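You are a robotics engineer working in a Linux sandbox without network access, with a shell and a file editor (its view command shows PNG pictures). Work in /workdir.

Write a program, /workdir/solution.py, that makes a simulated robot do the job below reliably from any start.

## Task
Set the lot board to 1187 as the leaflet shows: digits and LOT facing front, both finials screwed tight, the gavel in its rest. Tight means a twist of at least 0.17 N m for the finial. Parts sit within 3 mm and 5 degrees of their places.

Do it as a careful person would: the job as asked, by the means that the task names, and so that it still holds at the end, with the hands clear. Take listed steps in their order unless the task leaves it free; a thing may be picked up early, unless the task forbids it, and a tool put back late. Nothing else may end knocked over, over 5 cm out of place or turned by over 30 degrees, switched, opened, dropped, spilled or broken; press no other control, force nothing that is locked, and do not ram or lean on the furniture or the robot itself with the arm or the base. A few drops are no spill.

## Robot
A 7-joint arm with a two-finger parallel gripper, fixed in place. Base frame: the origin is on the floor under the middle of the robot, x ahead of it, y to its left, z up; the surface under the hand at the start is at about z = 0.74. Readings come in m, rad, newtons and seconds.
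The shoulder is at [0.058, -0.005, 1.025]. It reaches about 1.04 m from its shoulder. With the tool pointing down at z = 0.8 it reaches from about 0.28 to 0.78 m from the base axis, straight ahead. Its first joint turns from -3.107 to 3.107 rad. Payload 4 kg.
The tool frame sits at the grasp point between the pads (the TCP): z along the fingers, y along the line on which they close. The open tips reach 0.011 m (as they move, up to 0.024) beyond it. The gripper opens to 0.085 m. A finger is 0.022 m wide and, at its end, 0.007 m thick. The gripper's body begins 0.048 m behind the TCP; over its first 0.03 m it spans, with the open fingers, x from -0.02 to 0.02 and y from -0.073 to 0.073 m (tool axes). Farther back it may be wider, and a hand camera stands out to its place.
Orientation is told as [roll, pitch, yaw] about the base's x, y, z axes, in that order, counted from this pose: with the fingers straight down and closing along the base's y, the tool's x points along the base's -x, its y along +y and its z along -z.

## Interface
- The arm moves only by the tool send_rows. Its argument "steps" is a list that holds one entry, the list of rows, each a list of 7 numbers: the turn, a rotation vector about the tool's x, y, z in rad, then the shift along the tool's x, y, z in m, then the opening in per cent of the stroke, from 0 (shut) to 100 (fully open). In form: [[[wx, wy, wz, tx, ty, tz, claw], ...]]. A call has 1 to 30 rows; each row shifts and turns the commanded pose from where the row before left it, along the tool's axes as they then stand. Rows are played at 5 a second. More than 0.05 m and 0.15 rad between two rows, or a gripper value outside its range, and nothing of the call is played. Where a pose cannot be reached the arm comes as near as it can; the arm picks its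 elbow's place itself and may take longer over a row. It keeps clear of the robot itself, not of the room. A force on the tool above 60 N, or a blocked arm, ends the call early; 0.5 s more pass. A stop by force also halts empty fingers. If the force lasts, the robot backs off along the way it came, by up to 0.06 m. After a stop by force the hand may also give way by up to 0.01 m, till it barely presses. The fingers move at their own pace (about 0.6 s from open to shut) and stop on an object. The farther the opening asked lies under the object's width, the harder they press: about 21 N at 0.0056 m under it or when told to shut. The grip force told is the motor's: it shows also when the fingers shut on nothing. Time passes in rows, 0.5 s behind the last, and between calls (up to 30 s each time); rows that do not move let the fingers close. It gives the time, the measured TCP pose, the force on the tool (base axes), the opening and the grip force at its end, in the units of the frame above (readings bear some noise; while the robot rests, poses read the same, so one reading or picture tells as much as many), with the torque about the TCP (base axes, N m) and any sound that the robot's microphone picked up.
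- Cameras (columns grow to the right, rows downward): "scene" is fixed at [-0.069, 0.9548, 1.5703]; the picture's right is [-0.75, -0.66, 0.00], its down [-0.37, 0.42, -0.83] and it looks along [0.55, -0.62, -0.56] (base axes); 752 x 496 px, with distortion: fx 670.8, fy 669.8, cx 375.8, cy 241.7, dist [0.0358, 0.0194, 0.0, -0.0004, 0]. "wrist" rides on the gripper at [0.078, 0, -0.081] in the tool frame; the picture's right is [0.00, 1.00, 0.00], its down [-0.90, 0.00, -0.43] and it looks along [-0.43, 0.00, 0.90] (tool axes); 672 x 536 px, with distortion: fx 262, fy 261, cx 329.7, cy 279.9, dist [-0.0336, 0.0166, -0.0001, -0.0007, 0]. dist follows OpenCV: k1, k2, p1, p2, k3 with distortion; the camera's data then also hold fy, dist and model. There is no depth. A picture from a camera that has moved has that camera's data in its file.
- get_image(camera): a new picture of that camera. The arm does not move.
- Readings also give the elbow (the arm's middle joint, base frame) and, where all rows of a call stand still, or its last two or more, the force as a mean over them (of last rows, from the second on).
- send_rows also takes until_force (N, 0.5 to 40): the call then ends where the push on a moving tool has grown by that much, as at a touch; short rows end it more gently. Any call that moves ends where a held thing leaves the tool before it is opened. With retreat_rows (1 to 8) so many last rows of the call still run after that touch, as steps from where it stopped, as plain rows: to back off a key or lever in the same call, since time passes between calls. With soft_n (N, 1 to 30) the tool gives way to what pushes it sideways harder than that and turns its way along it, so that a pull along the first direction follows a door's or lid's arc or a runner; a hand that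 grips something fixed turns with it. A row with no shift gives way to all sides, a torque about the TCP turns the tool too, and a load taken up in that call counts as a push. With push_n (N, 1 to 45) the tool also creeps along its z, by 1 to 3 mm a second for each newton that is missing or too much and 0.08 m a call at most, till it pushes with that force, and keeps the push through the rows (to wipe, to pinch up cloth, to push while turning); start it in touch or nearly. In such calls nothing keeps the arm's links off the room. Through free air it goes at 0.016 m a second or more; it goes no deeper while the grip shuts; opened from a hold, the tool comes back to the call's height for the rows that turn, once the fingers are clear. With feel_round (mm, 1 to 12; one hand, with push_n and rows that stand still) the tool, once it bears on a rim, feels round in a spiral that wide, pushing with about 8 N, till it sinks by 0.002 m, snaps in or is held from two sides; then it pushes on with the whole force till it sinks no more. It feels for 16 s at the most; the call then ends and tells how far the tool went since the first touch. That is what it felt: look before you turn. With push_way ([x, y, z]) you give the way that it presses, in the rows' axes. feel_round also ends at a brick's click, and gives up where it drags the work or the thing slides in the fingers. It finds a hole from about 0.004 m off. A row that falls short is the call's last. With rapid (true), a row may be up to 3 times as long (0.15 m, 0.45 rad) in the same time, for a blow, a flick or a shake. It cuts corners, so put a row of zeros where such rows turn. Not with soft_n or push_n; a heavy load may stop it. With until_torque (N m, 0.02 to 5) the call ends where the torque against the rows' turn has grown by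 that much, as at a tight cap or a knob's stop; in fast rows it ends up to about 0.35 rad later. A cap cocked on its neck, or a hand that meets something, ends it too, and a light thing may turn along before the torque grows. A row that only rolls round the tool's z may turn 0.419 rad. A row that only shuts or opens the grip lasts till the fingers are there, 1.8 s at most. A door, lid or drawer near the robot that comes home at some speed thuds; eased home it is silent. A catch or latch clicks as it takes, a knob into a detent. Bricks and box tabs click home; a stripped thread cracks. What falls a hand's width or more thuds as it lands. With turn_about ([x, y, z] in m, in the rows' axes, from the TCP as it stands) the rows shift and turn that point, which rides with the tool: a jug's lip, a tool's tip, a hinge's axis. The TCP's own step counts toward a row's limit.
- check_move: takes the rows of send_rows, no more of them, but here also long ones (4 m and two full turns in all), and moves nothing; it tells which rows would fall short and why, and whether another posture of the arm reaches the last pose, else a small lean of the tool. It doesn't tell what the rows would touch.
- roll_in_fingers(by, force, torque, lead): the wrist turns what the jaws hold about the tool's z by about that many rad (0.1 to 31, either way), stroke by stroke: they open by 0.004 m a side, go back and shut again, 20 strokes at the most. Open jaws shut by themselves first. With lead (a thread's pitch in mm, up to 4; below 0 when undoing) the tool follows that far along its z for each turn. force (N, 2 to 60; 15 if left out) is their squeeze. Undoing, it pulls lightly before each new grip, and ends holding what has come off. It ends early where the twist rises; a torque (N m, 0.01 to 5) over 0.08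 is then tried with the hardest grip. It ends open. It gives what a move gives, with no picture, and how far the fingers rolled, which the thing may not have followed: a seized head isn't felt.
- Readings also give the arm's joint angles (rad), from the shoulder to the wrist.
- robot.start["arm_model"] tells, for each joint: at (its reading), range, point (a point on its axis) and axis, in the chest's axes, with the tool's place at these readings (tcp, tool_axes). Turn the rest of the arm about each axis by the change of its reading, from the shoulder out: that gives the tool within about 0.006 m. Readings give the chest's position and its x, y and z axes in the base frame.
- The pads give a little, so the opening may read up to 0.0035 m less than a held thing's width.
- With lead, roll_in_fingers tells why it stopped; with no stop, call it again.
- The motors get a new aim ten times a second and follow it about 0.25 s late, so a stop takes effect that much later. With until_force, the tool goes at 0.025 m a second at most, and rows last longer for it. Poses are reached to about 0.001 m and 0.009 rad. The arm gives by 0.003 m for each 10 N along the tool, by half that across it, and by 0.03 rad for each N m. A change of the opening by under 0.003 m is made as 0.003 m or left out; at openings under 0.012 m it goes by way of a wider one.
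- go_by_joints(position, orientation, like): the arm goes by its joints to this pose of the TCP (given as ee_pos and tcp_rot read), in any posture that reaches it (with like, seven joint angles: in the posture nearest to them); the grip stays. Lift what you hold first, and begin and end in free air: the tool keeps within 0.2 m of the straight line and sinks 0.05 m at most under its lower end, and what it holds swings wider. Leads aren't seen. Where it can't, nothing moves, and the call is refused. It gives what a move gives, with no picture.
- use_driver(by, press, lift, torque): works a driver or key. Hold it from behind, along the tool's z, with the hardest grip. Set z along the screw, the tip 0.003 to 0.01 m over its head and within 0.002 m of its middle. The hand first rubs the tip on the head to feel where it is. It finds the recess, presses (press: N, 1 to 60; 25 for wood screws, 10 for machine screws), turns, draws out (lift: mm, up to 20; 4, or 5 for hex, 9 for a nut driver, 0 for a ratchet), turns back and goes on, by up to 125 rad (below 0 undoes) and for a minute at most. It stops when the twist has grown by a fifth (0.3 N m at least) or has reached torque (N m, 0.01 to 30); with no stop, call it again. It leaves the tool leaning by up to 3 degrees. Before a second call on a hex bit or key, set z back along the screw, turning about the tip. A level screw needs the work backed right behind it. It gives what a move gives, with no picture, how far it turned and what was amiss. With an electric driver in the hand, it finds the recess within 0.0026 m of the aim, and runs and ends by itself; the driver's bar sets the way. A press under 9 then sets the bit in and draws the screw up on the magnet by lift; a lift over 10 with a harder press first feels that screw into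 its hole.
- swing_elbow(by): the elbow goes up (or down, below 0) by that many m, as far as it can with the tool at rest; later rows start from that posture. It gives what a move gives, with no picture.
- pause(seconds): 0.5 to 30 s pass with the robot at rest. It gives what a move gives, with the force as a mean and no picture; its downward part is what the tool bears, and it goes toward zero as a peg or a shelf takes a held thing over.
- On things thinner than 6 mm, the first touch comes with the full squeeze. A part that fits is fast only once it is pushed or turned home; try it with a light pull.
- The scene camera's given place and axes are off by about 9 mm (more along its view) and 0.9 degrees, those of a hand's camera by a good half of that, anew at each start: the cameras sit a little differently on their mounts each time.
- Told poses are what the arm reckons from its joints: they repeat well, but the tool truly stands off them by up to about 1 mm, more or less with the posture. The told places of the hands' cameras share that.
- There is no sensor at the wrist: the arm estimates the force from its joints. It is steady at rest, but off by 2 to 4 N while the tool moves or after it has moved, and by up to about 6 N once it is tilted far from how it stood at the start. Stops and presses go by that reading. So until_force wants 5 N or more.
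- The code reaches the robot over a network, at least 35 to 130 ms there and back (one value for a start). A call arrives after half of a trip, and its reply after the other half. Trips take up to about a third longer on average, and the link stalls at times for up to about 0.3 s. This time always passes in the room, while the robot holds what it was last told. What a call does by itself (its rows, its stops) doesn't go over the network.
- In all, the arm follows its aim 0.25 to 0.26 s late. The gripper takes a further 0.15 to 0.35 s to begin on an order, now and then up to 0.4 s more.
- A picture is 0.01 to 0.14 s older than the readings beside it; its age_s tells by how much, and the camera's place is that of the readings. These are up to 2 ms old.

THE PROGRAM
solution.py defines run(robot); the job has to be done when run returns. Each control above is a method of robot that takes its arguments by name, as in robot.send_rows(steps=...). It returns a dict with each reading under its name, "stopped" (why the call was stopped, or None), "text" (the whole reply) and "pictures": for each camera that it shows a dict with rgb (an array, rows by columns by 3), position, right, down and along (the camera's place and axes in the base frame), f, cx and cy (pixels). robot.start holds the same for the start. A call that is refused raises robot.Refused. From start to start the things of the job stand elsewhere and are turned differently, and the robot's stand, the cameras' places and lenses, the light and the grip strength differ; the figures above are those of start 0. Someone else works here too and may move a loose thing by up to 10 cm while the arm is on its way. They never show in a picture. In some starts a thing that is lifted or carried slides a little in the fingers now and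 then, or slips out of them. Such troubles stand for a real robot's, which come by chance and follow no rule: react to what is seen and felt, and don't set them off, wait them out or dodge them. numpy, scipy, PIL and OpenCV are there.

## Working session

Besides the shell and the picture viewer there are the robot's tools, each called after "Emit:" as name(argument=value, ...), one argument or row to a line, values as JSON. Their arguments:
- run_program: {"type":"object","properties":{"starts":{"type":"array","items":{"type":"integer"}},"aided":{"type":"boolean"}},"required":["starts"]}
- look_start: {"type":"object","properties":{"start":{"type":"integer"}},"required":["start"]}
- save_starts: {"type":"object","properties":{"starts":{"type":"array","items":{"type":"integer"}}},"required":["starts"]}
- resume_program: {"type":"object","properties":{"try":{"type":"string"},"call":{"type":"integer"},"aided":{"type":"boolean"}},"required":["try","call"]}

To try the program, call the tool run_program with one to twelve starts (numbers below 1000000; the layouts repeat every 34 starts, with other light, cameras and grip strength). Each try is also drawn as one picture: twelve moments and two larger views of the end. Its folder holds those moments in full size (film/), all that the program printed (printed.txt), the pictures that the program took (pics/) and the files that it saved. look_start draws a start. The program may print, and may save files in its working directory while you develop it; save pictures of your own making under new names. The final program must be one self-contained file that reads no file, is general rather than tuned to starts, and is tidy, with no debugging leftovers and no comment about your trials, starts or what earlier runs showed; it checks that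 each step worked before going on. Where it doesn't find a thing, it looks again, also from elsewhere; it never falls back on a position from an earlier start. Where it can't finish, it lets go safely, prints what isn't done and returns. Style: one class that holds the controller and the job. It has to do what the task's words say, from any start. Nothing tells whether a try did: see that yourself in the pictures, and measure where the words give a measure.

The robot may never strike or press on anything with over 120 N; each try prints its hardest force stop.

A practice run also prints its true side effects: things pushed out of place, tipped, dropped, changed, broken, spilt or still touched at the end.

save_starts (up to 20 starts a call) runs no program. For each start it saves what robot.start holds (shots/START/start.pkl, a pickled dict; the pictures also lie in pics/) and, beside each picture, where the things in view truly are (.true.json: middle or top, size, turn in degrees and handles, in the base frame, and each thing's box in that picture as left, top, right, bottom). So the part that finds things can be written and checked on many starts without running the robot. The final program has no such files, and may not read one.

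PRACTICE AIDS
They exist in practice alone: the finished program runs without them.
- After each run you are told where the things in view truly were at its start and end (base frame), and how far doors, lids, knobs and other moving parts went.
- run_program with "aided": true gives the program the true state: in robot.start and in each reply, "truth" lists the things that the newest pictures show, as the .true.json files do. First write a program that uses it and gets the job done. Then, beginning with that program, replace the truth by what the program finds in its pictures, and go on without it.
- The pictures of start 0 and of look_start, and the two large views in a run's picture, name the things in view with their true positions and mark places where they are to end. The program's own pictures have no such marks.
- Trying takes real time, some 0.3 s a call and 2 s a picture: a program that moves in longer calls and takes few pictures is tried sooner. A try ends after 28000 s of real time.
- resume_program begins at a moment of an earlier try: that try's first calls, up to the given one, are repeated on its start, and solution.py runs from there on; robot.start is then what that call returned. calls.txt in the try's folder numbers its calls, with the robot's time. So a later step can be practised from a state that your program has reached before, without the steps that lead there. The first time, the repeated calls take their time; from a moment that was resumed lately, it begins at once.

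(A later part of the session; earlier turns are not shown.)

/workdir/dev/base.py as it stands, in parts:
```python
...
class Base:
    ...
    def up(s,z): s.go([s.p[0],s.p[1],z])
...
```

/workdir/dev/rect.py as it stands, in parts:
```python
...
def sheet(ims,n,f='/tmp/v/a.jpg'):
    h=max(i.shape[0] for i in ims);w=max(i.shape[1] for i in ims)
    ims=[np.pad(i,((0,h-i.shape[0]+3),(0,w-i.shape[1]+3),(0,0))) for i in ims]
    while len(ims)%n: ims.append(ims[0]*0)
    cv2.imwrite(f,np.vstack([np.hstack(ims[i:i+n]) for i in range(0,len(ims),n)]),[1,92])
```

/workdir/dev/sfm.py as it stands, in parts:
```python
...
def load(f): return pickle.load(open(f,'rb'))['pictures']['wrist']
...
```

```bash
cd /workdir; cat solution.py | sed -n 1,400p; ls runs/007_start3 | head -80
```

```text
import numpy as np, cv2, pickle
from scipy.spatial.transform import Rotation as Rot
R0=np.diag([-1.,1.,-1.]); PI=np.pi
def rv(v): return Rot.from_rotvec(v).as_matrix()
def att(yaw,lean=(0,0)): return rv([lean[0],lean[1],0])@rv([0,0,yaw])@R0
class Base:
    def __init__(s,robot):
        s.robot=robot; s.last=robot.start; s.claw=100.; s.n=0
        s.yaw=0 if s.last['joint angles'][6]>0 else -2*PI
        s.sync(); s.truth=robot.start.get('truth')
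    def pose(s):
        return np.array(s.last['ee_pos'],float), Rot.from_euler('xyz',s.last['tcp_rot']).as_matrix()@R0
    def sync(s):
        s.p,R=s.pose(); z=-R[:,2]; ax=np.cross([0,0,1],z); n=np.linalg.norm(ax)
        s.lean=(ax/n*np.arctan2(n,z[2]) if n>1e-9 else ax)[:2]
        Q=rv([*s.lean,0]).T@R@R0; y=np.arctan2(Q[1,0],Q[0,0]); s.yaw+= (y-s.yaw+PI)%(2*PI)-PI
    def go(s,p,yaw=None,lean=None,step=0.04,turn=0.14,tag='',**k):
        yaw=s.yaw if yaw is None else yaw; lean=s.lean if lean is None else np.array(lean,float); p=np.array(p,float)
        n=max(1,int(np.ceil(max(np.linalg.norm(p-s.p)/step,(abs(yaw-s.yaw)+np.linalg.norm(lean-s.lean))/turn))))
        W=[(s.p+(p-s.p)*t,s.yaw+(yaw-s.yaw)*t,s.lean+(lean-s.lean)*t) for t in np.linspace(0,1,n+1)]
        rows=[]
        for a,b in zip(W,W[1:]):
            Ra,Rb=att(*a[1:]),att(*b[1:]); rows.append([float(v) for v in (*Rot.from_matrix(Ra.T@Rb).as_rotvec(),*(Ra.T@(b[0]-a[0])),s.claw)])
        for i in range(0,n,30):
            s.last=s.robot.send_rows(steps=[rows[i:i+30]],**k); s.p,s.yaw,s.lean=W[min(i+30,n)]
            if s.last['stopped']: break
        q,R=s.pose(); e=(q-p)*1000; er=Rot.from_matrix(R@att(yaw,lean).T).as_rotvec()
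        print('go',tag,p.round(4),round(yaw,2),'err',e.round(1),er.round(3),'F',s.last['ft_force'],'M',s.last['moment'],'w',s.last['gripper_width'],(s.last['stopped'] or '')[:40],s.extra()[:150])
        if s.last['stopped'] and 'line' in s.last['stopped']:
            a=W[0][0]; d=(p-a)/np.linalg.norm(p-a); s.p=a+d*((q-a)@d)
        elif s.last['stopped'] or np.linalg.norm(e)>8 or np.linalg.norm(er)>0.05: s.sync()
        return not s.last['stopped']
    def extra(s):
        known=('time','ee_pos','tcp_rot','ft_force','moment','gripper_width','finger_force','joint','elbow','chest','truth','stopped in','mean f')
        return ' | '.join(l for l in s.last['text'].split('\n') if not l.startswith(known))
    def grip(s,w):
        s.claw=float(w/0.085*100); s.last=s.robot.send_rows(steps=[[[0,0,0,0,0,0,s.claw]]])
        print('grip',w,s.last['gripper_width'],s.last['finger_force'],s.last['ee_pos'],s.last['ft_force'],s.extra())
    def pic(s,name,show=()):
        r=s.robot.get_image(camera='wrist'); r['reading']={k:v for k,v in s.last.items() if k!='pictures'}
        pickle.dump(r,open(f'{name}.pkl','wb')); s.truth=r.get('truth')
        for t in s.truth or []:
            if any(k in t['name'] for k in show): print('   ',name,t['name'],t['centre'],t['yaw'],t['tilt'])
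        return r
    def find(s,name): return [t for t in s.truth if name in t['name']]
    def up(s,z): s.go([s.p[0],s.p[1],z])
    def view(s,target,dist,yaw=0,pitch=0,pix=0.35):
        lean=pitch*np.array([-np.sin(yaw),np.cos(yaw)])
        R=att(yaw,lean)
        al=R@np.array([-0.43,0,0.903]); dn=R@np.array([-0.903,0,-0.43])
        d=al-pix*dn; d/=np.linalg.norm(d)
        c=np.array(target)-dist*d
        return c-R@np.array([0.078,0,-0.081]),yaw,lean
def run(robot):
    s=Base(robot); H=PI/2
    s.last=robot.go_by_joints(position=[0.45,0.1,1.1],orientation=[0,0,-0.4],like=[0.2,0.3,0,1.4,0,1.4,2.5]); s.yaw=-0.4; s.sync()
    print(s.last['joint angles'])
    s.pic('s0'); T=list(s.truth)+robot.get_image(camera='scene')['truth']+robot.start['truth']
    T=list({(t['name'],tuple(t['centre'])):t for t in T}.values())
    B=np.array([t for t in T if t['name']=='lot board'][0]['centre']); B[2]=0.74
    def now(t):
        c=[u for u in s.truth if u['name']==t['name']]
        if not c: print('   not seen',t['name']); return t
        u=min(c,key=lambda u:np.linalg.norm(np.array(u['centre'])-t['centre']))
        if np.linalg.norm(np.array(u['centre'])-t['centre'])>0.003: print('   MOVED',t['name'],t['centre'],t['yaw'],u['centre'],u['yaw'],u['tilt'])
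        return u
    def held(tag,t):
        s.pic(tag); p,R=s.pose(); c=[u for u in s.truth if u['name']==t['name']]
        if not c: print('   HELD none'); return False
        u=min(c,key=lambda u:np.linalg.norm(np.array(u['centre'])-p))
        print('   HELD',tag,t['name'],(R.T@(u['centre']-p)*1000).round(0),u['yaw'],u['tilt'],u['centre'],s.last['gripper_width'])
        return s.last['gripper_width']>0.004
    ones=[t for t in T if 'one' in t['name']][:2]
    for i,t in enumerate(ones+[t for t in T if 'eight' in t['name']][:1]+[t for t in T if 'seven' in t['name']][:1]):
        c=t['centre']; yaw=np.radians(t['yaw'])
        if np.hypot(c[0]-0.06,c[1])>0.69: continue
        s.claw=35.
        s.go([c[0],c[1],0.93],yaw); s.pic(f't{i}a'); t=now(t); c=t['centre']; yaw=np.radians(t['yaw'])
        s.go([c[0],c[1],0.86],yaw); s.pic(f't{i}b');t=now(t)
        s.go([c[0],c[1],0.814],step=0.02); s.grip(0)
        s.go([c[0],c[1],0.85],step=0.01); s.up(0.95)
        if not held(f't{i}c',t): continue
        q=B+[0.04,0.078-0.052*i,0]
        s.go([q[0],q[1],0.95],-H); s.go([q[0],q[1],0.91])
        if not held(f't{i}d',t): s.up(0.95); continue
        s.go([q[0],q[1],0.876]);
        s.go([q[0],q[1],0.831],step=0.003,until_force=12,tag='insert'); held(f't{i}e',t)
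        s.grip(0.03); s.up(0.95)
    t=[t for t in T if 'rail' in t['name']][0]; c=np.array(t['centre']); yaw=np.radians(t['yaw']%180-180)
    s.claw=55.; g=c+0.03*att(yaw)[:,0]
    s.go([g[0],g[1],0.95],yaw); s.pic('ra'); t=now(t);c=np.array(t['centre']); yaw=np.radians(t['yaw']%180-180);g=c+0.03*att(yaw)[:,0]
    s.go([g[0],g[1],0.83],yaw); s.pic('rb'); now(t)
    s.go([g[0],g[1],0.775],step=0.02); s.grip(0)
    s.up(0.95); held('rc',t)
    q=B+[0.04,0.03,0]
    s.go([q[0],q[1],0.95],-H); s.go([q[0],q[1],0.918]); held('rd',t)
    s.go([q[0],q[1],0.871],step=0.003,until_force=12,tag='insert'); held('re',t)
    s.grip(0.045); s.up(0.96)
    for t in [t for t in T if 'finial' in t['name'] and t['tilt']<5][:1]:
        c=t['centre']
        if np.hypot(c[0]-0.06,c[1])>0.69: continue
        s.go([c[0],c[1],0.94],-H); s.go([c[0],c[1],0.82]); s.pic('fa'); t=now(t); c=t['centre']; s.go([c[0],c[1],0.82]); s.go([c[0],c[1],0.766],step=0.01); s.grip(0)
        s.up(0.94); held('fc',t)
        q=B+[0.04,-0.122,0]
        s.go([q[0],q[1],0.94]); s.go([q[0],q[1],0.91]); held('fd',t)
        s.go([q[0],q[1],0.895],step=0.001,until_force=6,tag='insert'); held('fe',t); s.grip(0.04); s.up(0.96); held('ff',t)
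    t=[t for t in T if 'gavel' in t['name']][0]
    def gp(t):
        a=np.radians(t['yaw']); d=np.array([np.cos(a),np.sin(a),0]); R=att(a,-0.33*d[:2])
        h=np.array(t['centre'])-0.05*d; h[2]=0.7545
        return h-0.017*R[:,2],a,-0.33*d[:2]
    p,a,l=gp(t); s.claw=35.
    s.go([p[0],p[1],0.96],a); s.pic('ga'); t=now(t); p,a,l=gp(t); z=att(a,l)[:,2]
    s.go(p-0.06*z,a,l); s.pic('gb'); now(t); s.go(p,step=0.01); s.grip(0); s.up(0.9); held('gc',t)
    p,a,l=gp({'centre':B+[-0.028,-0.0055,0],'yaw':-90}); p[2]+=0.024
    s.go([p[0]-0.05,p[1],0.9],a,l); s.go(p+[0,0,0.035]); held('gd',t); s.go(p-[0,0,0.003],step=0.002,until_force=8); held('ge',t); s.grip(0.028)
    s.go(s.p-0.1*att(a,l)[:,2],step=0.02); held('gf',t)
    c=robot.start['pictures']['scene']; p=c['position']+0.55*c['along']; 
    p=np.array([0.35,0.3,1.15]); s.go([s.p[0],s.p[1],1.1],lean=(0,0)); s.claw=20.
    az=np.arctan2(*(c['position']-p)[1::-1])
    for k in range(3):
        s.go(p,az-H*(k+2)); r=robot.get_image(camera='scene'); r['reading']={k:v for k,v in s.last.items() if k!='pictures'}; pickle.dump(r,open(f'hand{k}.pkl','wb'))
calls.txt
fa.pkl
fc.pkl
fd.pkl
fe.pkl
ff.pkl
film
film.png
ga.pkl
gb.pkl
gc.pkl
gd.pkl
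ge.pkl
gf.pkl
hand0.pkl
hand1.pkl
hand2.pkl
pics
printed.txt
ra.pkl
rb.pkl
rc.pkl
rd.pkl
re.pkl
s0.pkl
solution.py
t0a.pkl
t0b.pkl
t0c.pkl
t0d.pkl
t0e.pkl
t1a.pkl
t1b.pkl
t1c.pkl
t1d.pkl
t1e.pkl
t2a.pkl
t2b.pkl
t2c.pkl
t2d.pkl
t2e.pkl
t3a.pkl
t3b.pkl
t3c.pkl
t3d.pkl
t3e.pkl
```

```bash
mkdir -p /tmp/v; cd /workdir; cat > /tmp/s.py <<'E'
import sys; sys.path.insert(0,'dev')
from rect import *
L=lambda s,n: load(f'runs/007_start{s}/{n}.pkl')['rgb'][...,::-1]
sheet([L(3,'s0'),L(3,'t0a'),L(3,'t0d'),L(3,'rd'),L(3,'fa'),L(3,'gd')],3)
E
python3 /tmp/s.py
```

```text
(no output)
```

View /tmp/v/a.jpg

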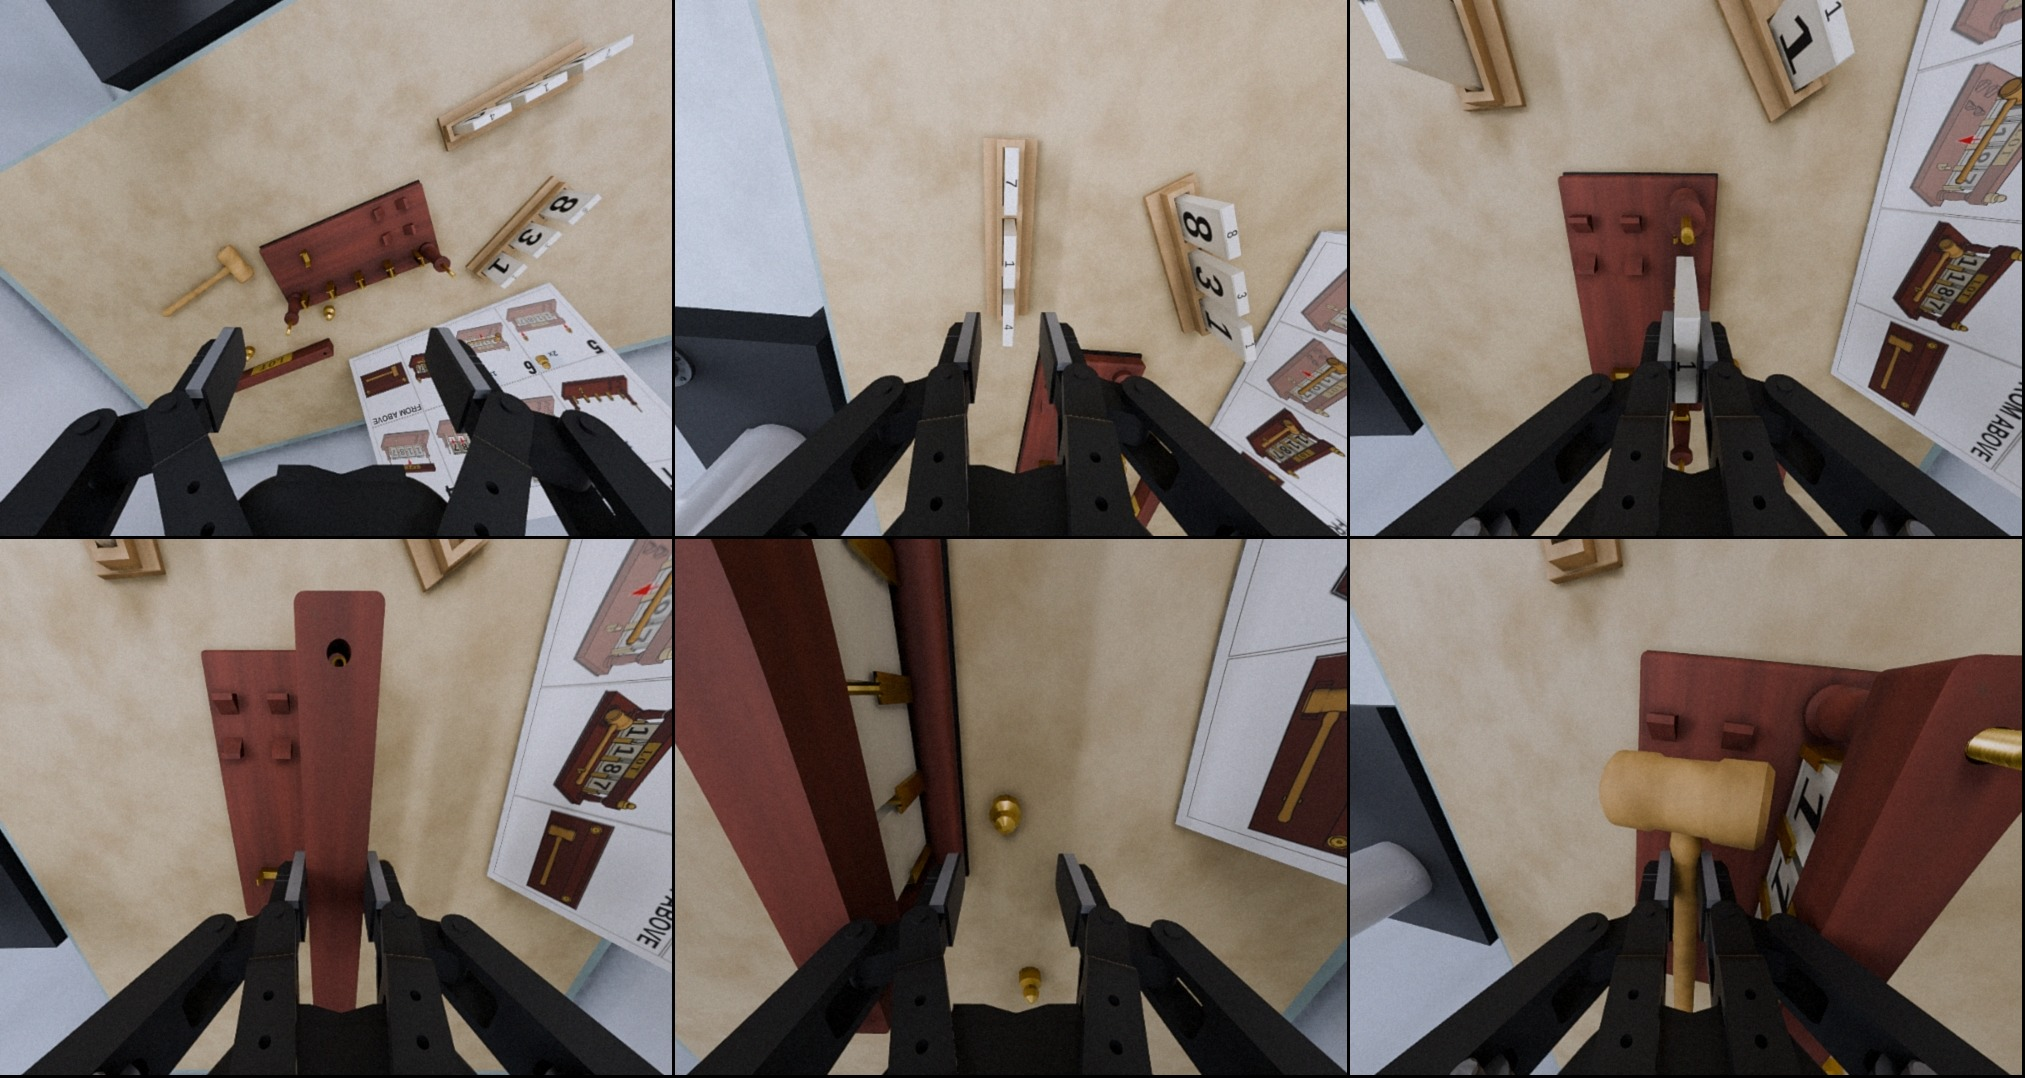

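View /workdir/start0/pics/000_scene.png

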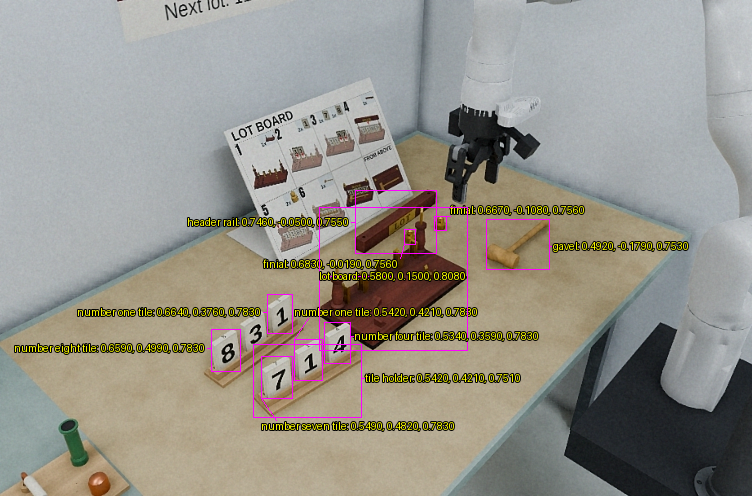

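```bash
cd /workdir; cat > /tmp/s.py <<'E'
import json,glob,numpy as np,pickle,cv2,sys
sys.path.insert(0,'dev')
from rect import sheet
A={}
for s in range(34):
    T=[]
    for f in glob.glob(f'shots/{s}/pics/*.true.json'):
        j=json.load(open(f)); T+= j if isinstance(j,list) else j.get('things',j)
    T=list({(t['name'],tuple(t['centre'])):t for t in T}.values()); A[s]=T
    o=[]
    for t in T:
        n=t['name']; c=t['centre']; r=np.hypot(c[0]-0.06,c[1])
        if any(k in n for k in('one','eight','seven','rail','finial','gavel')) and r>0.70:
            o.append(f"{n.replace('number ','').replace(' tile','').replace('header ','')} r{r:.3f} az{np.degrees(np.arctan2(c[1],c[0]-.06)):.0f} yaw{t['yaw']:.0f} t{t['tilt']:.0f}")
    print(s,sum('finial' in t['name'] for t in T),'; '.join(o))
pickle.dump(A,open('dev/layouts.pkl','wb'))
print(A[0][0]); print({t['name'] for T in A.values() for t in T})
sheet([cv2.resize(pickle.load(open(f'shots/{s}/start.pkl','rb'))['pictures']['wrist']['rgb'][:330,:,::-1],None,fx=.45,fy=.45,interpolation=cv2.INTER_AREA) for s in range(34)],6)
E
python3 /tmp/s.py
```

```text
0 2 one r0.711 az32 yaw-88 t0; eight r0.780 az40 yaw-88 t0
1 2 eight r0.739 az24 yaw-102 t0; finial r0.713 az-14 yaw180 t87; finial r0.706 az-20 yaw-109 t0
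2 2 eight r0.742 az30 yaw-104 t0
3 2 
4 2 eight r0.715 az41 yaw-84 t0; finial r0.703 az-8 yaw-54 t0; finial r0.723 az-12 yaw50 t87
5 2 finial r0.744 az-24 yaw-108 t0
6 2 
7 2 finial r0.749 az-21 yaw-55 t0
8 2 eight r0.714 az34 yaw-117 t0
9 2 one r0.713 az24 yaw-80 t0; eight r0.753 az33 yaw-80 t0; finial r0.731 az-21 yaw-3 t87
10 2 eight r0.762 az35 yaw-98 t0
11 2 finial r0.747 az-16 yaw-126 t0
12 2 eight r0.743 az45 yaw-96 t0
13 2 eight r0.728 az36 yaw-88 t0
14 2 finial r0.718 az-9 yaw-100 t0
15 2 
16 2 finial r0.723 az-14 yaw-177 t87
17 2 finial r0.761 az-11 yaw-103 t0
18 2 eight r0.725 az41 yaw-79 t0; finial r0.767 az-14 yaw-85 t0
19 2 eight r0.710 az29 yaw-91 t0; rail r0.723 az-30 yaw-95 t0; finial r0.786 az-16 yaw-1 t87; finial r0.720 az-19 yaw-115 t0
20 2 eight r0.741 az46 yaw-89 t0
21 2 finial r0.765 az-14 yaw-79 t0; finial r0.716 az-10 yaw82 t87
22 2 eight r0.760 az43 yaw-96 t0
23 2 
24 2 
25 2 finial r0.713 az-16 yaw-139 t87
26 2 eight r0.757 az28 yaw-116 t0
27 2 eight r0.727 az32 yaw-81 t0; finial r0.711 az-10 yaw-58 t0; finial r0.727 az-15 yaw-59 t0
28 2 eight r0.733 az27 yaw-87 t0
29 2 finial r0.737 az-16 yaw-123 t0
30 2 
31 2 one r0.725 az25 yaw-130 t0; eight r0.840 az29 yaw-130 t0; finial r0.702 az-16 yaw-97 t0
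32 2 eight r0.747 az45 yaw-87 t0
33 2 eight r0.712 az33 yaw-88 t0
{'name': 'number one tile', 'centre': [0.542, 0.421, 0.783], 'size': [0.046, 0.01, 0.07], 'yaw': -97.0, 'tilt': 0, 'foot_top_z': [0.748, 0.818], 'box': [294, 339, 322, 380]}
{'number four tile', 'thumb nut', 'steam dome', 'number seven tile', 'leaflet', 'number one tile', 'gavel', 'finial', 'number three tile', 'lot board', 'tile holder', 'number eight tile', 'safety valve', 'header rail'}
```

View /tmp/v/a.jpg

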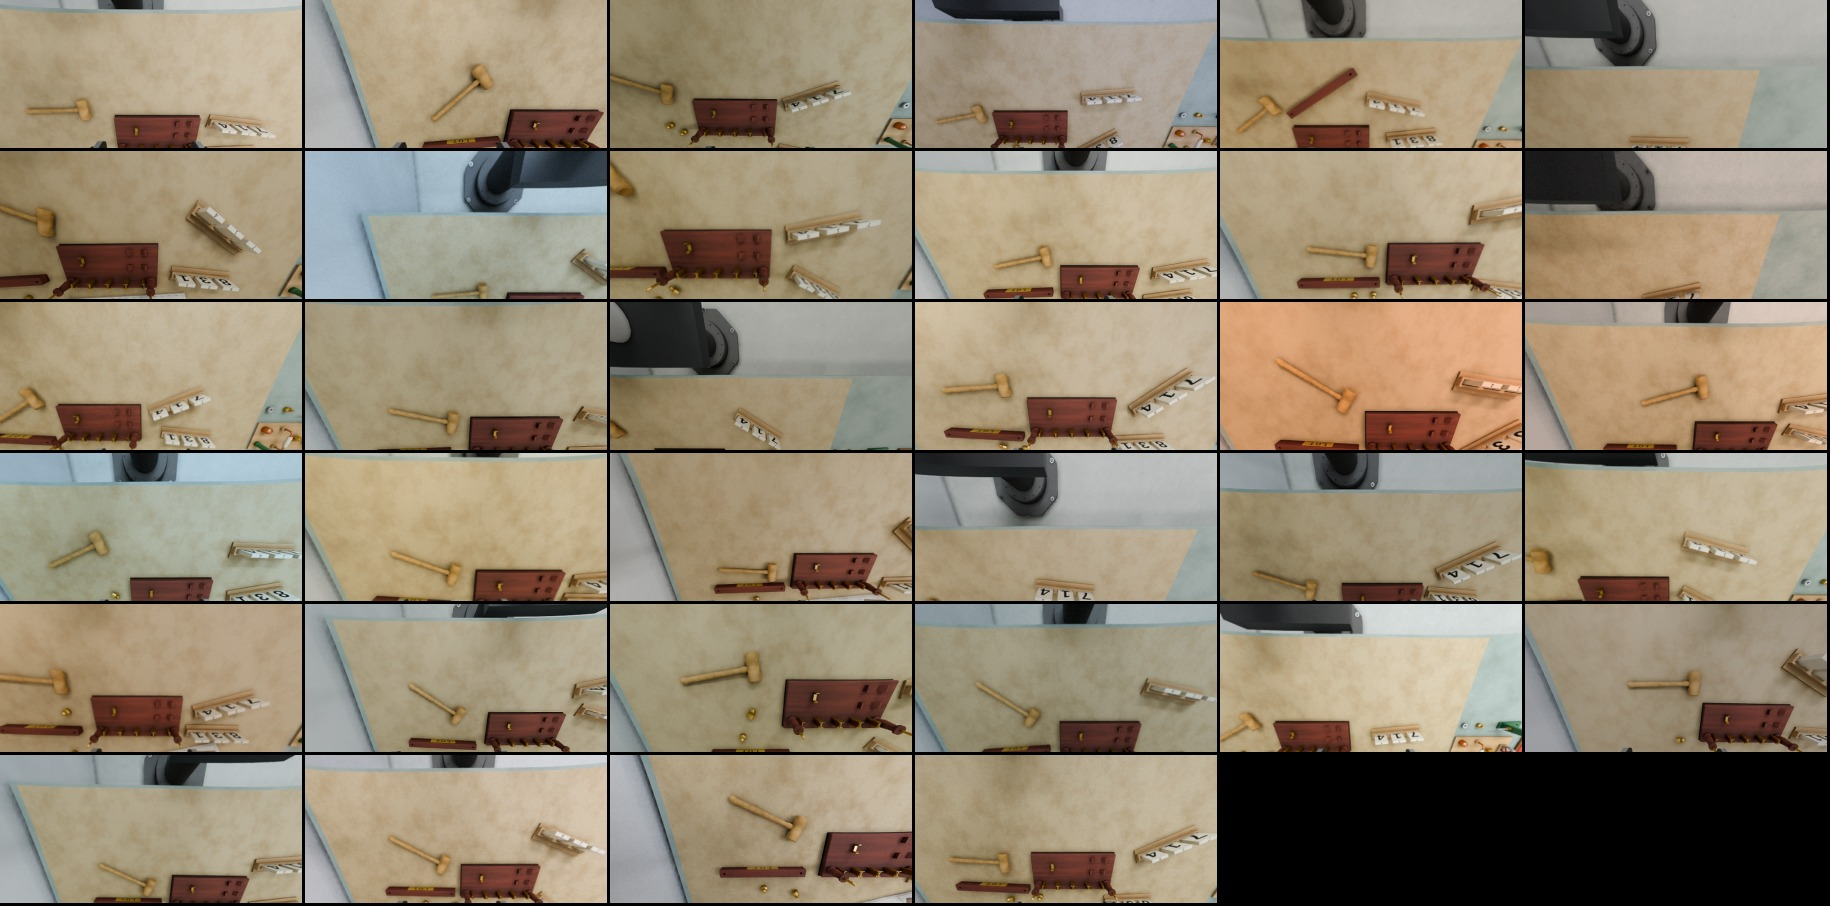

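```bash
cd /workdir; mkdir -p src; cat > src/a_models.py <<'E'
"""Sets the lot board to 1187: four tiles, the header rail, two finials and the gavel.

Parts are found with the hand camera, by fitting the outlines of simple solid models to
its pictures. A part's own frame has x to its back, y to its left and z up. Models are
written in millimetres, all else is in metres and radians.
"""
import itertools
from types import SimpleNamespace as Record

import cv2
import numpy as np
from scipy.spatial import ConvexHull
from scipy.spatial.transform import Rotation

NUMBER = "1187"
TABLE = 0.74
MM = 0.001
X, Y, Z = np.eye(3)
RED, WHITE, BRASS, WOOD, DARK, HAND, NOTHING = range(7)


# Frames: 4 x 4 matrices.

def frame(place=(0, 0, 0), turn=(0, 0, 0)):
    pose = np.eye(4)
    pose[:3, :3] = Rotation.from_rotvec(turn).as_matrix()
    pose[:3, 3] = place
    return pose


def carry(pose, points):
    return np.asarray(points) @ pose[:3, :3].T + pose[:3, 3]


def inverse(pose):
    return np.linalg.inv(pose)


def turn_of(pose):
    return Rotation.from_matrix(pose[:3, :3]).as_rotvec()


def shifted(pose, by):
    return frame(by) @ pose


def length(vectors):
    return np.linalg.norm(vectors, axis=-1)


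# Models: lists of convex solids.

def solid(points, tint, sharp=False):
    """The convex hull of points; the creases of a sharp one show in pictures."""
    points = np.asarray(points, float) * MM
    hull = ConvexHull(points)
    planes, face = np.unique(hull.equations.round(7), axis=0, return_inverse=True)
    edges = [(*np.delete(corners, k), face[i], face[j])
             for i, corners in enumerate(hull.simplices)
             for k, j in enumerate(hull.neighbors[i]) if face[i] < face[j]]
    edges = np.array(edges)
    low, high = points.min(0), points.max(0)
    return Record(points=points[hull.vertices], planes=planes, ends=points[edges[:, :2]],
                  faces=edges[:, 2:], tint=tint, sharp=sharp,
                  middle=(low + high) / 2, half=(high - low) / 2)


def block(xs, ys, zs):
    return np.array(list(itertools.product(xs, ys, zs)), float)


def rounded(half_x, half_y, radius, z):
    """The outline of a rectangle with round corners, at one height."""
    arc = np.linspace(0, np.pi / 2, 4)
    return [(i * (half_x - radius + radius * np.cos(a)), j * (half_y - radius + radius * np.sin(a)), z)
            for i in (-1, 1) for j in (-1, 1) for a in arc]


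def turned(profile, at=(0, 0, 0), axis=2):
    """The points of a body of revolution, from (height, radius) pairs."""
    angles = np.arange(16) * np.pi / 8
    points = [(r * np.cos(a), r * np.sin(a), h) for h, r in profile for a in angles]
    return np.roll(points, axis - 2, axis=1) + at


ROW = 40
SLOTS = (78, 26, -26, -78)
STUDS = (122, -122)


def board_model():
    parts = [solid(block((-70, 70), (-145, 145), (0, 3)), DARK),
             solid(rounded(70, 145, 4, 3) + rounded(70, 145, 4, 21) + rounded(69, 144, 4, 23.1)
                   + rounded(67, 142, 4, 24), RED),
             solid(block((-42, -15), (-74.5, -65.5), (24, 48)), BRASS)]
    for y in STUDS:
        parts += [solid(turned(profile, (ROW, y, 0)), tint) for profile, tint in (
            ([(24, 13), (32, 13)], RED), ([(30, 10), (90, 10)], RED), ([(87, 13), (95, 13)], RED),
            ([(95, 3), (134.5, 3), (136, 1.8)], BRASS))]
    for y in range(-104, 105, 52):
        sides = (y - (6.5 if y > -100 else 2.5), y + (6.5 if y < 100 else 2.5))
        parts.append(solid(block((ROW - 6, ROW + 6), (y - 2.5, y + 2.5), (24, 64)), BRASS))
        parts += [solid(block((ROW + 5.7 * i, ROW + 8.5 * i), sides, (24, 64)), BRASS) for i in (-1, 1)]
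    return parts


def leaflet_model():
    return [solid(np.vstack([block((0, 193), (-210, 210), (0,)), block((135,), (-210, 210), (265,))]), WHITE)]


MODELS = {
    "board": board_model(),
    "leaflet": leaflet_model(),
    "holder": [solid(block((-25, 25), (-95, 95), (0, 8)), WOOD),
               solid(block((-12, 12), (-95, 95), (8, 22)), WOOD)],
    "tile": [solid(block((-5, 5), (-23, 23), (-35, 35)), WHITE, sharp=True)],
    "rail": [solid(rounded(13, 137, 4, -15) + rounded(13, 137, 4, 15), RED)],
    "finial": [solid(turned(profile), BRASS) for profile in (
        [(-7, 12), (7, 12)], [(7, 8), (11, 5)], [(10.5, 3), (13, 6.3), (17, 7.5), (21, 6.3), (25, 1)])],
    "gavel": [solid(turned([(-33, 16), (-30, 17), (30, 17), (33, 16)], axis=0), WOOD),
              solid(turned([(-15, 6), (-198, 7.5)], axis=1), WOOD)],
}


def fingertip(opening):
    """How far the fingertips reach beyond the TCP, in mm."""
    return np.sqrt(57 ** 2 - (opening / MM / 2 - 5) ** 2) - 32.8


def hand_model(opening):
    """The gripper, its camera and the wrist in the tool frame; the first six are the fingers."""
    gap, tip = opening / MM / 2, fingertip(opening)
    parts = []
    for side in ((1, 1, 1), (1, -1, 1)):
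        knuckle = block((-15, 15), (gap + 1, gap + 30), (tip - 46,))
        parts += [block((-11, 11), (gap, gap + 7.5), (tip, tip - 38)) * side,
                  np.vstack([block((-9, 9), (gap + 7, gap + 13), (tip - 19,)), knuckle]) * side,
                  np.vstack([knuckle * (1.3, 1, 1), block((-20, 20), (4, 66 + gap / 6), (-62, -95))]) * side]
    parts += [block((-20, 20), (-25, 25), (-60, -95)), turned([(-90, 38), (-160, 40)]),
              block((-55, -30), (-17, 17), (-86, -125)), block((62, 100), (-16, 16), (-76, -125)),
              block((0, 75), (-45, 45), (-125, -170)), turned([(-160, 47), (-360, 50)])]
    return [solid(points, HAND) for points in parts]


def thing(kind, pose, **facts):
    return Record(kind=kind, solids=MODELS[kind], pose=pose, **facts)
E
cat > src/b_vision.py <<'E'


# Pictures.

def ramp(values, zero, one):
    return np.clip((values - zero) / (one - zero), 0, 1)


def project(view, points):
    """Pixels and depths of points given in the base frame."""
    seen = carry(inverse(view.camera), points)
    depth = np.maximum(seen[..., 2:], 1e-3)
    return seen[..., :2] / depth * view.focus + view.centre, depth[..., 0]


def rays(view, pixels):
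    """The directions through pixels, scaled to a depth of 1."""
    flat = (pixels - view.centre) / view.focus
    return np.concatenate([flat, np.ones_like(flat[..., :1])], -1) @ view.camera[:3, :3].T


def sample(image, pixels):
    """The image's values at an array of pixels that has two leading axes."""
    return cv2.remap(image, pixels.astype(np.float32), None, cv2.INTER_LINEAR,
                     borderMode=cv2.BORDER_REPLICATE)


def within(view, pixels, border):
    return ((pixels >= border) & (pixels < np.array(view.rgb.shape[1::-1]) - border)).all(-1)


def pixel_grid(view, step):
    rows, columns = view.rgb.shape[:2]
    return np.stack(np.meshgrid(np.arange(0., columns, step), np.arange(0., rows, step)), -1)


def cast(view, things, pixels):
    """What the models put at pixels: depth, tint, and the index of the thing."""
    ways = rays(view, pixels.reshape(-1, 2))
    depth, tint, owner = np.full(len(ways), np.inf), np.full(len(ways), NOTHING), np.full(len(ways), -1)
    square = (ways ** 2).sum(1)
    for index, item in enumerate([*things, view.hand]):
        eye = carry(inverse(item.pose), view.camera[:3, 3])
        local = ways @ item.pose[:3, :3]
        for part in item.solids:
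            offset = part.middle - eye
            near = np.flatnonzero(offset @ offset - (local @ offset) ** 2 / square < part.half @ part.half)
            if not len(near):
                continue
            slope = local[near] @ part.planes[:, :3].T + 1e-12
            cross = -(part.planes[:, :3] @ eye + part.planes[:, 3]) / slope
            enter = np.where(slope < 0, cross, 0).max(1)
            leave = np.where(slope > 0, cross, np.inf).min(1)
            hit = (enter < leave) & (enter < depth[near])
            depth[near[hit]], tint[near[hit]], owner[near[hit]] = enter[hit], part.tint, index
    return [values.reshape(pixels.shape[:-1]) for values in (depth, tint, owner)]


def tint_maps(view):
    """How well each pixel fits each tint, judged against the colour of the mat."""
    logs = np.log(cv2.GaussianBlur(view.rgb, (0, 0), 0.6) + 4)
    colour = np.stack([logs[..., 0] - logs[..., 1], logs[..., 1] - logs[..., 2], logs[..., 1]], -1)
    ways = rays(view, pixel_grid(view, 4))
    eye = view.camera[:3, 3]
    spots = eye + ways * (TABLE - eye[2]) / np.minimum(ways[..., 2:], -1e-3)
    seen = colour[::4, ::4][(abs(spots[..., 0] - 0.6) < 0.33) & (abs(spots[..., 1]) < 0.52)]
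    seen = seen[(seen[:, 0] < 0.36) & (seen[:, 1] > 0.1) & (seen[:, 2] > np.log(60))]
    mat = np.median(seen, 0) if len(seen) > 100 else (0.12, 0.3, 5)
    red, yellow, light = np.moveaxis(colour - mat, -1, 0).astype(np.float32)
    maps = {
        RED: ramp(red - 0.5 * np.maximum(yellow, 0), 0.1, 0.25) * ramp(yellow, 0.6, 0.35),
        WHITE: ramp(-yellow - red, 0.08, 0.2) * ramp(light, -1.1, -0.7),
        BRASS: ramp(yellow, 0.25, 0.5) * ramp(yellow - red, -0.05, 0.15),
        WOOD: ramp(yellow + 1.5 * red, 0.17, 0.35) * ramp(yellow - red, -0.15, 0),
        DARK: ramp(light, -0.7, -1.2),
    }
    return [(255 * maps[tint]).astype(np.uint8) for tint in sorted(maps)]


def make_view(picture, mount, fault, opening):
    """A picture freed of distortion, with its camera. mount is the camera's told place on
    the tool, fault the step from there to its true place."""
    lens = np.array([[picture["f"], 0, picture["cx"]], [0, picture["fy"], picture["cy"]], [0, 0, 1]])
    maps = cv2.initUndistortRectifyMap(lens, np.array(picture["dist"], float), None, lens,
                                       picture["rgb"].shape[1::-1], cv2.CV_32FC1)
    told = camera_pose(picture)
    view = Record(rgb=cv2.remap(picture["rgb"].astype(np.float32), *maps, cv2.INTER_CUBIC).clip(0, 255),
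                  focus=np.diag(lens)[:2], centre=lens[:2, 2], camera=told @ fault,
                  hand=Record(pose=told @ inverse(mount), solids=hand_model(opening)[:7]))
    view.tints = tint_maps(view)
    return view


def camera_pose(picture):
    axes = np.array([picture["right"], picture["down"], picture["along"]]).T
    return frame(picture["position"], Rotation.from_matrix(axes).as_rotvec())


# Fitting outlines.

def outline(view, item, others):
    """Points on the edges of a thing that should show in a view, with their outward
    normals in the picture and the tint inside them (NOTHING at a crease)."""
    eye = carry(inverse(item.pose), view.camera[:3, 3])
    found = []
    for part in item.solids:
        facing = (part.planes[:, :3] @ eye + part.planes[:, 3] > 0)[part.faces].sum(1)
        chosen = (facing == 1) | ((facing == 2) & part.sharp)
        ends, crease = part.ends[chosen], facing[chosen] == 2
        pixels, depth = project(view, carry(item.pose, ends))
        run = pixels[:, 1] - pixels[:, 0]
        spans = np.where(depth.min(1) > 0.01, length(run), 0).clip(0, 900)
        count = np.round(np.minimum(spans / 2.5, 2.5 * np.sqrt(spans)) + 0.2).astype(int)
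        edge = np.repeat(np.arange(len(ends)), count)
        share = (np.arange(len(edge)) - (np.cumsum(count) - count)[edge] + 0.5) / count[edge]
        normal = run[edge, ::-1] * (1, -1) / length(run[edge])[:, None]
        inner = project(view, carry(item.pose, part.points.mean(0)))[0]
        normal *= np.sign(((pixels[edge, 0] - inner) * normal).sum(1) + 1e-9)[:, None]
        points = ends[edge, 0] + share[:, None] * (ends[edge, 1] - ends[edge, 0])
        found.append((points, normal, np.full(len(edge), part.tint), crease[edge]))
    points, normal, tint, crease = map(np.concatenate, zip(*found))
    pixels, depth = project(view, carry(item.pose, points))
    beside = pixels[:, None] + normal[:, None] * np.array([-0.7, 1.5, 3])[:, None]
    depths, tints, owner = cast(view, [item, *others], beside)
    shows = (owner[:, 0] == 0) & (tints[:, 0] == tint) & (depths[:, 0] > depth - 0.012)
    contrast = (tints[:, 1] != tint) & (depths[:, 1] > depth - 0.008) | crease
    keep = shows & contrast & (tints[:, 1:] != HAND).all(1) & within(view, pixels, 8)
    return points[keep], normal[keep], np.where(crease, NOTHING, tint)[keep]


def find_edges(view, pixels, normal, tint, reach):
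    """For each outline point the offset along its normal to the likeliest edge, and how
    clear that edge is, from 0 to 1."""
    steps = np.arange(-reach - 3, reach + 3.1, 0.5)
    line = pixels[:, None] + normal[:, None] * steps[:, None]
    along = (normal[:, ::-1] * (1, -1))[:, None]
    colours = sum(sample(view.rgb, line + k * along) for k in (-1, 0, 1)) / 3
    slope = length(colours[:, 2:] - colours[:, :-2])[:, 4:-4]
    fits = np.zeros(line.shape[:2])
    for kind in set(tint) - {NOTHING}:
        fits[tint == kind] = sample(view.tints[kind], line[tint == kind]) / 255
    drop = (fits[:, :-12] + fits[:, 2:-10] - fits[:, 10:-2] - fits[:, 12:]) / 2
    drop[tint == NOTHING] = 0.3
    before, peak, after = slope[:, :-2], slope[:, 1:-1], slope[:, 2:]
    clear = (peak >= before) * (peak > after) * peak ** 2 / (peak ** 2 + 100) * ramp(drop, -0.25, 0.6)
    best = (clear * peak ** 0.3 * np.exp(-0.7 * (steps[6:-6] / reach) ** 2)).argmax(1)
    before, peak, after, clear = (a[np.arange(len(best)), best] for a in (before, peak, after, clear))
    return steps[6:-6][best] + 0.25 * (after - before) / np.maximum(2 * peak - before - after, 1e-6), clear


def fit(item, views, others, slack, reach=8, axes=np.eye(3), camera_slack=None):
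    """Moves a thing till its outline lies on the edges in the views. slack tells how far it
    may plausibly shift along and turn about the axes. With camera_slack the camera's place on
    the tool is fitted too; that correction is returned."""
    slack = np.concatenate([slack, np.full(6, 1e-9) if camera_slack is None else camera_slack])
    start, cameras, twist = item.pose, [view.camera for view in views], np.zeros(12)
    for span in [reach] * 2 + [r for r in (12, 8, 5, 3) if r < reach] + [2, 2]:
        marks = []
        for view in views:
            points, normal, tint = outline(view, item, others)
            if len(points):
                pixels = project(view, carry(item.pose, points))[0]
                offset, clear = find_edges(view, pixels, normal, tint, span)
                marks.append((view, points, normal, (pixels * normal).sum(1) + offset, clear))
        for tolerance in np.array([1, 0.6, 0.35, 0.2]) * span:
            matrix, vector = np.diag(slack ** -2.), -twist / slack ** 2
            for view, points, normal, target, clear in marks:
                world = carry(item.pose, points)
                seen = carry(inverse(view.camera), world)
                miss = (project(view, world)[0] * normal).sum(1) - target
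                pull = normal * view.focus / seen[:, 2:]
                pull = np.column_stack([pull, -(pull * seen[:, :2]).sum(1) / seen[:, 2]])
                force = pull @ view.camera[:3, :3].T
                rows = np.hstack([force @ axes, np.cross(world - item.pose[:3, 3], force) @ axes,
                                  -pull, -np.cross(seen, pull)])
                weight = clear / (1 + (miss / tolerance) ** 2) ** 2 / (1 + 0.5 * tolerance ** 2)
                matrix += rows.T @ (rows * weight[:, None])
                vector -= rows.T @ (miss * weight)
            twist += slack * np.linalg.solve(matrix * np.outer(slack, slack), vector * slack)
            item.pose = (frame(start[:3, 3] + axes @ twist[:3], axes @ twist[3:6])
                         @ shifted(start, -start[:3, 3]))
            if camera_slack is not None:
                for view, camera in zip(views, cameras):
                    view.camera = camera @ frame(twist[6:9], twist[9:])
    return frame(twist[6:9], twist[9:])


def agreement(item, views, others):
    """The share of a thing's outline that the views bear out, from 0 to 1."""
    marks = [np.zeros(8)]
    for view in views:
        points, normal, tint = outline(view, item, others)
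        if len(points):
            offset, clear = find_edges(view, project(view, carry(item.pose, points))[0], normal, tint, 2)
            marks.append(clear * ramp(abs(offset), 2, 1))
    return np.concatenate(marks).mean()
E
cat > dev/lab.py <<'E'
import sys,pickle,glob,time,json; import numpy as np, cv2
import types
def build(files):
    return ''.join(open('/workdir/src/'+f).read() for f in files)
import os
S=types.ModuleType('S'); exec(compile(build(sorted(f for f in os.listdir('/workdir/src') if f.endswith('.py'))),'core','exec'),S.__dict__)
globals().update({k:v for k,v in S.__dict__.items() if not k.startswith('__')})
np.set_printoptions(precision=2,suppress=True,linewidth=170)
R0=np.diag([-1.,1,-1])
def toolpose(r):
    T=np.eye(4); T[:3,:3]=Rotation.from_euler('xyz',r['tcp_rot']).as_matrix()@R0; T[:3,3]=r['ee_pos']; return T
def mount_of(s):
    r=pickle.load(open(f'/workdir/shots/{s%34}/start.pkl','rb')); return inverse(toolpose(r))@camera_pose(r['pictures']['wrist'])
MOUNT=mount_of(0)
def lv(f,fault=np.eye(4),w=None):
    r=pickle.load(open(f,'rb'))
    if w is None: w=r.get('reading',r).get('gripper_width',0.085)
    v=make_view(r['pictures']['wrist'],MOUNT,fault,w); v.truth=r.get('truth'); return v
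def overlay(v,items,others=(),k=2,box=None,gam=0.7,hand=False,pad=15):
    P=[]
    for it in items:
        pts,n,t=outline(v,it,[o for o in [*items,*others] if o is not it])
        if len(pts):
            px=project(v,carry(it.pose,pts))[0]; off,cl=find_edges(v,px,n,t,2); P+=[(p,c*(abs(o)<1.2)) for p,c,o in zip(px,cl,off)]
    if box=='auto':
        a=np.array([p for p,c in P]) if P else np.array([[300,250.]]); box=(*np.maximum(a.min(0)-pad,0).astype(int),*np.minimum(a.max(0)+pad,(672,536)).astype(int))
    x0,y0,x1,y1=box or (0,0,672,536)
    if k>50: k=max(1,min(14,k/max(x1-x0,y1-y0)))
    im=cv2.resize((255*(v.rgb[y0:y1,x0:x1,::-1]/255)**gam).astype(np.uint8),None,fx=k,fy=k,interpolation=cv2.INTER_CUBIC)
    f=lambda p:tuple(np.round((p-(x0,y0)+0.5)*k-0.5).astype(int).tolist())
    for p,c in P: cv2.circle(im,f(p),1,(0,255,0) if c>0.3 else (255,0,255),-1)
    if hand:
        for s in v.hand.solids:
            for e in s.ends:
                q,d=project(v,carry(v.hand.pose,e))
                if d.min()>0.01: cv2.line(im,f(q[0]),f(q[1]),(255,255,0),1)
    return im
def sheet(ims,n,f='/tmp/v/a.jpg'):
    h=max(i.shape[0] for i in ims);w=max(i.shape[1] for i in ims)
    ims=[np.pad(i,((0,h-i.shape[0]+3),(0,w-i.shape[1]+3),(0,0))) for i in ims]
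    while len(ims)%n: ims.append(ims[0]*0)
    cv2.imwrite(f,np.vstack([np.hstack(ims[i:i+n]) for i in range(0,len(ims),n)]),[1,90])
def six(T): return np.r_[T[:3,3]*1000,np.degrees(turn_of(T))]
LAY=pickle.load(open('/workdir/dev/layouts.pkl','rb'))
def tr(s,name): return [t for t in LAY[s%34] if name in t['name']]
FLAT=np.array([.02,.02,1e-5,1e-5,1e-5,.2]); CAM=np.array([.004]*3+[.008]*3)
E
cat > /tmp/s.py <<'E'
import sys; sys.path.insert(0,'/workdir/dev')
from lab import *
print(np.array([six(mount_of(s)) for s in range(4)]))
V=[lv(f'runs/005_start8/w{i}.pkl') for i in range(24)]
c=tr(8,'lot board')[0]['centre']; B=thing('board',frame((c[0],c[1],TABLE)))
t=time.time(); F=fit(B,V,[],FLAT,reach=14,camera_slack=CAM); print(time.time()-t,c,six(B.pose),six(F),agreement(B,V,[]))
for v in V:
    b=thing('board',B.pose); fit(b,[v],[],np.array([.005]*3+[1e-5,1e-5,.02]),reach=3); print((six(b.pose)-six(B.pose))[[0,1,2,5]],round(agreement(b,[v],[]),2),(v.camera[:3,3]-B.pose[:3,3]).round(2))
pickle.dump((F,B.pose),open('dev/cal8.pkl','wb'))
sheet([overlay(V[i],[B],k=900,box='auto') for i in (0,5,12,20)],2)
E
python3 /tmp/s.py
```

```text
[[ 78.3    0.1  -80.5  -19.91 -19.96  88.38]
 [ 78.8    0.16 -80.8  -19.89 -19.93  88.53]
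 [ 77.4    0.   -81.   -20.05 -19.92  88.37]
 [ 77.2    0.3  -81.   -20.02 -19.96  88.41]]
2.49530029296875 [0.53, 0.05, 0.808] [529.68  49.66 740.    -0.     0.     0.12] [-0.2   1.07 -7.67 -0.17  0.34  0.1 ] 0.40690836501271377
[ 0.81  0.79 -2.22 -0.06] 0.57 [-0.04 -0.    0.31]
[ 1.04  1.3  -2.59 -0.03] 0.49 [-0.03 -0.03  0.31]
[ 0.81  1.55 -2.64 -0.17] 0.52 [-0.02 -0.04  0.31]
[ 0.76  1.24 -2.74 -0.07] 0.51 [-0.03 -0.04  0.31]
[ 1.32 -0.4  -2.76  0.02] 0.52 [-0.03  0.03  0.31]
[ 0.63 -1.28 -2.85 -0.17] 0.5 [-0.    0.04  0.31]
[ 0.89  0.82 -2.33 -0.15] 0.57 [0.07 0.   0.31]
[ 1.11  0.76 -1.79 -0.08] 0.54 [-0.2   0.    0.24]
[-1.22 -0.28  0.08  0.07] 0.52 [-0.09 -0.16  0.25]
[ 0.58 -0.18 -0.59 -0.01] 0.5 [-0.    0.21  0.25]
[ 0.03 -0.39 -0.47 -0.04] 0.4 [0.04 0.05 0.19]
[-0.11  0.5  -0.68 -0.06] 0.42 [ 0.04 -0.    0.19]
[ 0.03  0.21 -1.97 -0.02] 0.39 [ 0.04 -0.05  0.19]
[-1.18 -0.7  -0.29  0.84] 0.43 [-0.09  0.05  0.14]
[-2.17  0.47  0.75 -0.54] 0.39 [-0.09 -0.05  0.14]
[-1.74  0.26  0.79  0.1 ] 0.42 [-0.07  0.12  0.18]
[-0.42  0.28 -1.47  0.17] 0.28 [-0.07 -0.13  0.18]
[-0.04 -0.67 -0.84 -0.05] 0.39 [0.04 0.12 0.25]
[-0.41  1.67 -2.09 -0.23] 0.37 [ 0.04 -0.12  0.25]
[ 0.37  1.72 -1.22  0.04] 0.46 [ 0.01 -0.12  0.29]
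[-0.18 -1.58 -2.31 -0.1 ] 0.48 [0.04 0.07 0.25]
[-1.12 -0.69  0.31  0.  ] 0.45 [-0.08 -0.14  0.23]
[ 0.3   0.23  0.61 -0.12] 0.36 [-0.03  0.09  0.19]
[-0.62  0.05  0.44 -0.1 ] 0.52 [-0.15  0.09  0.13]
```

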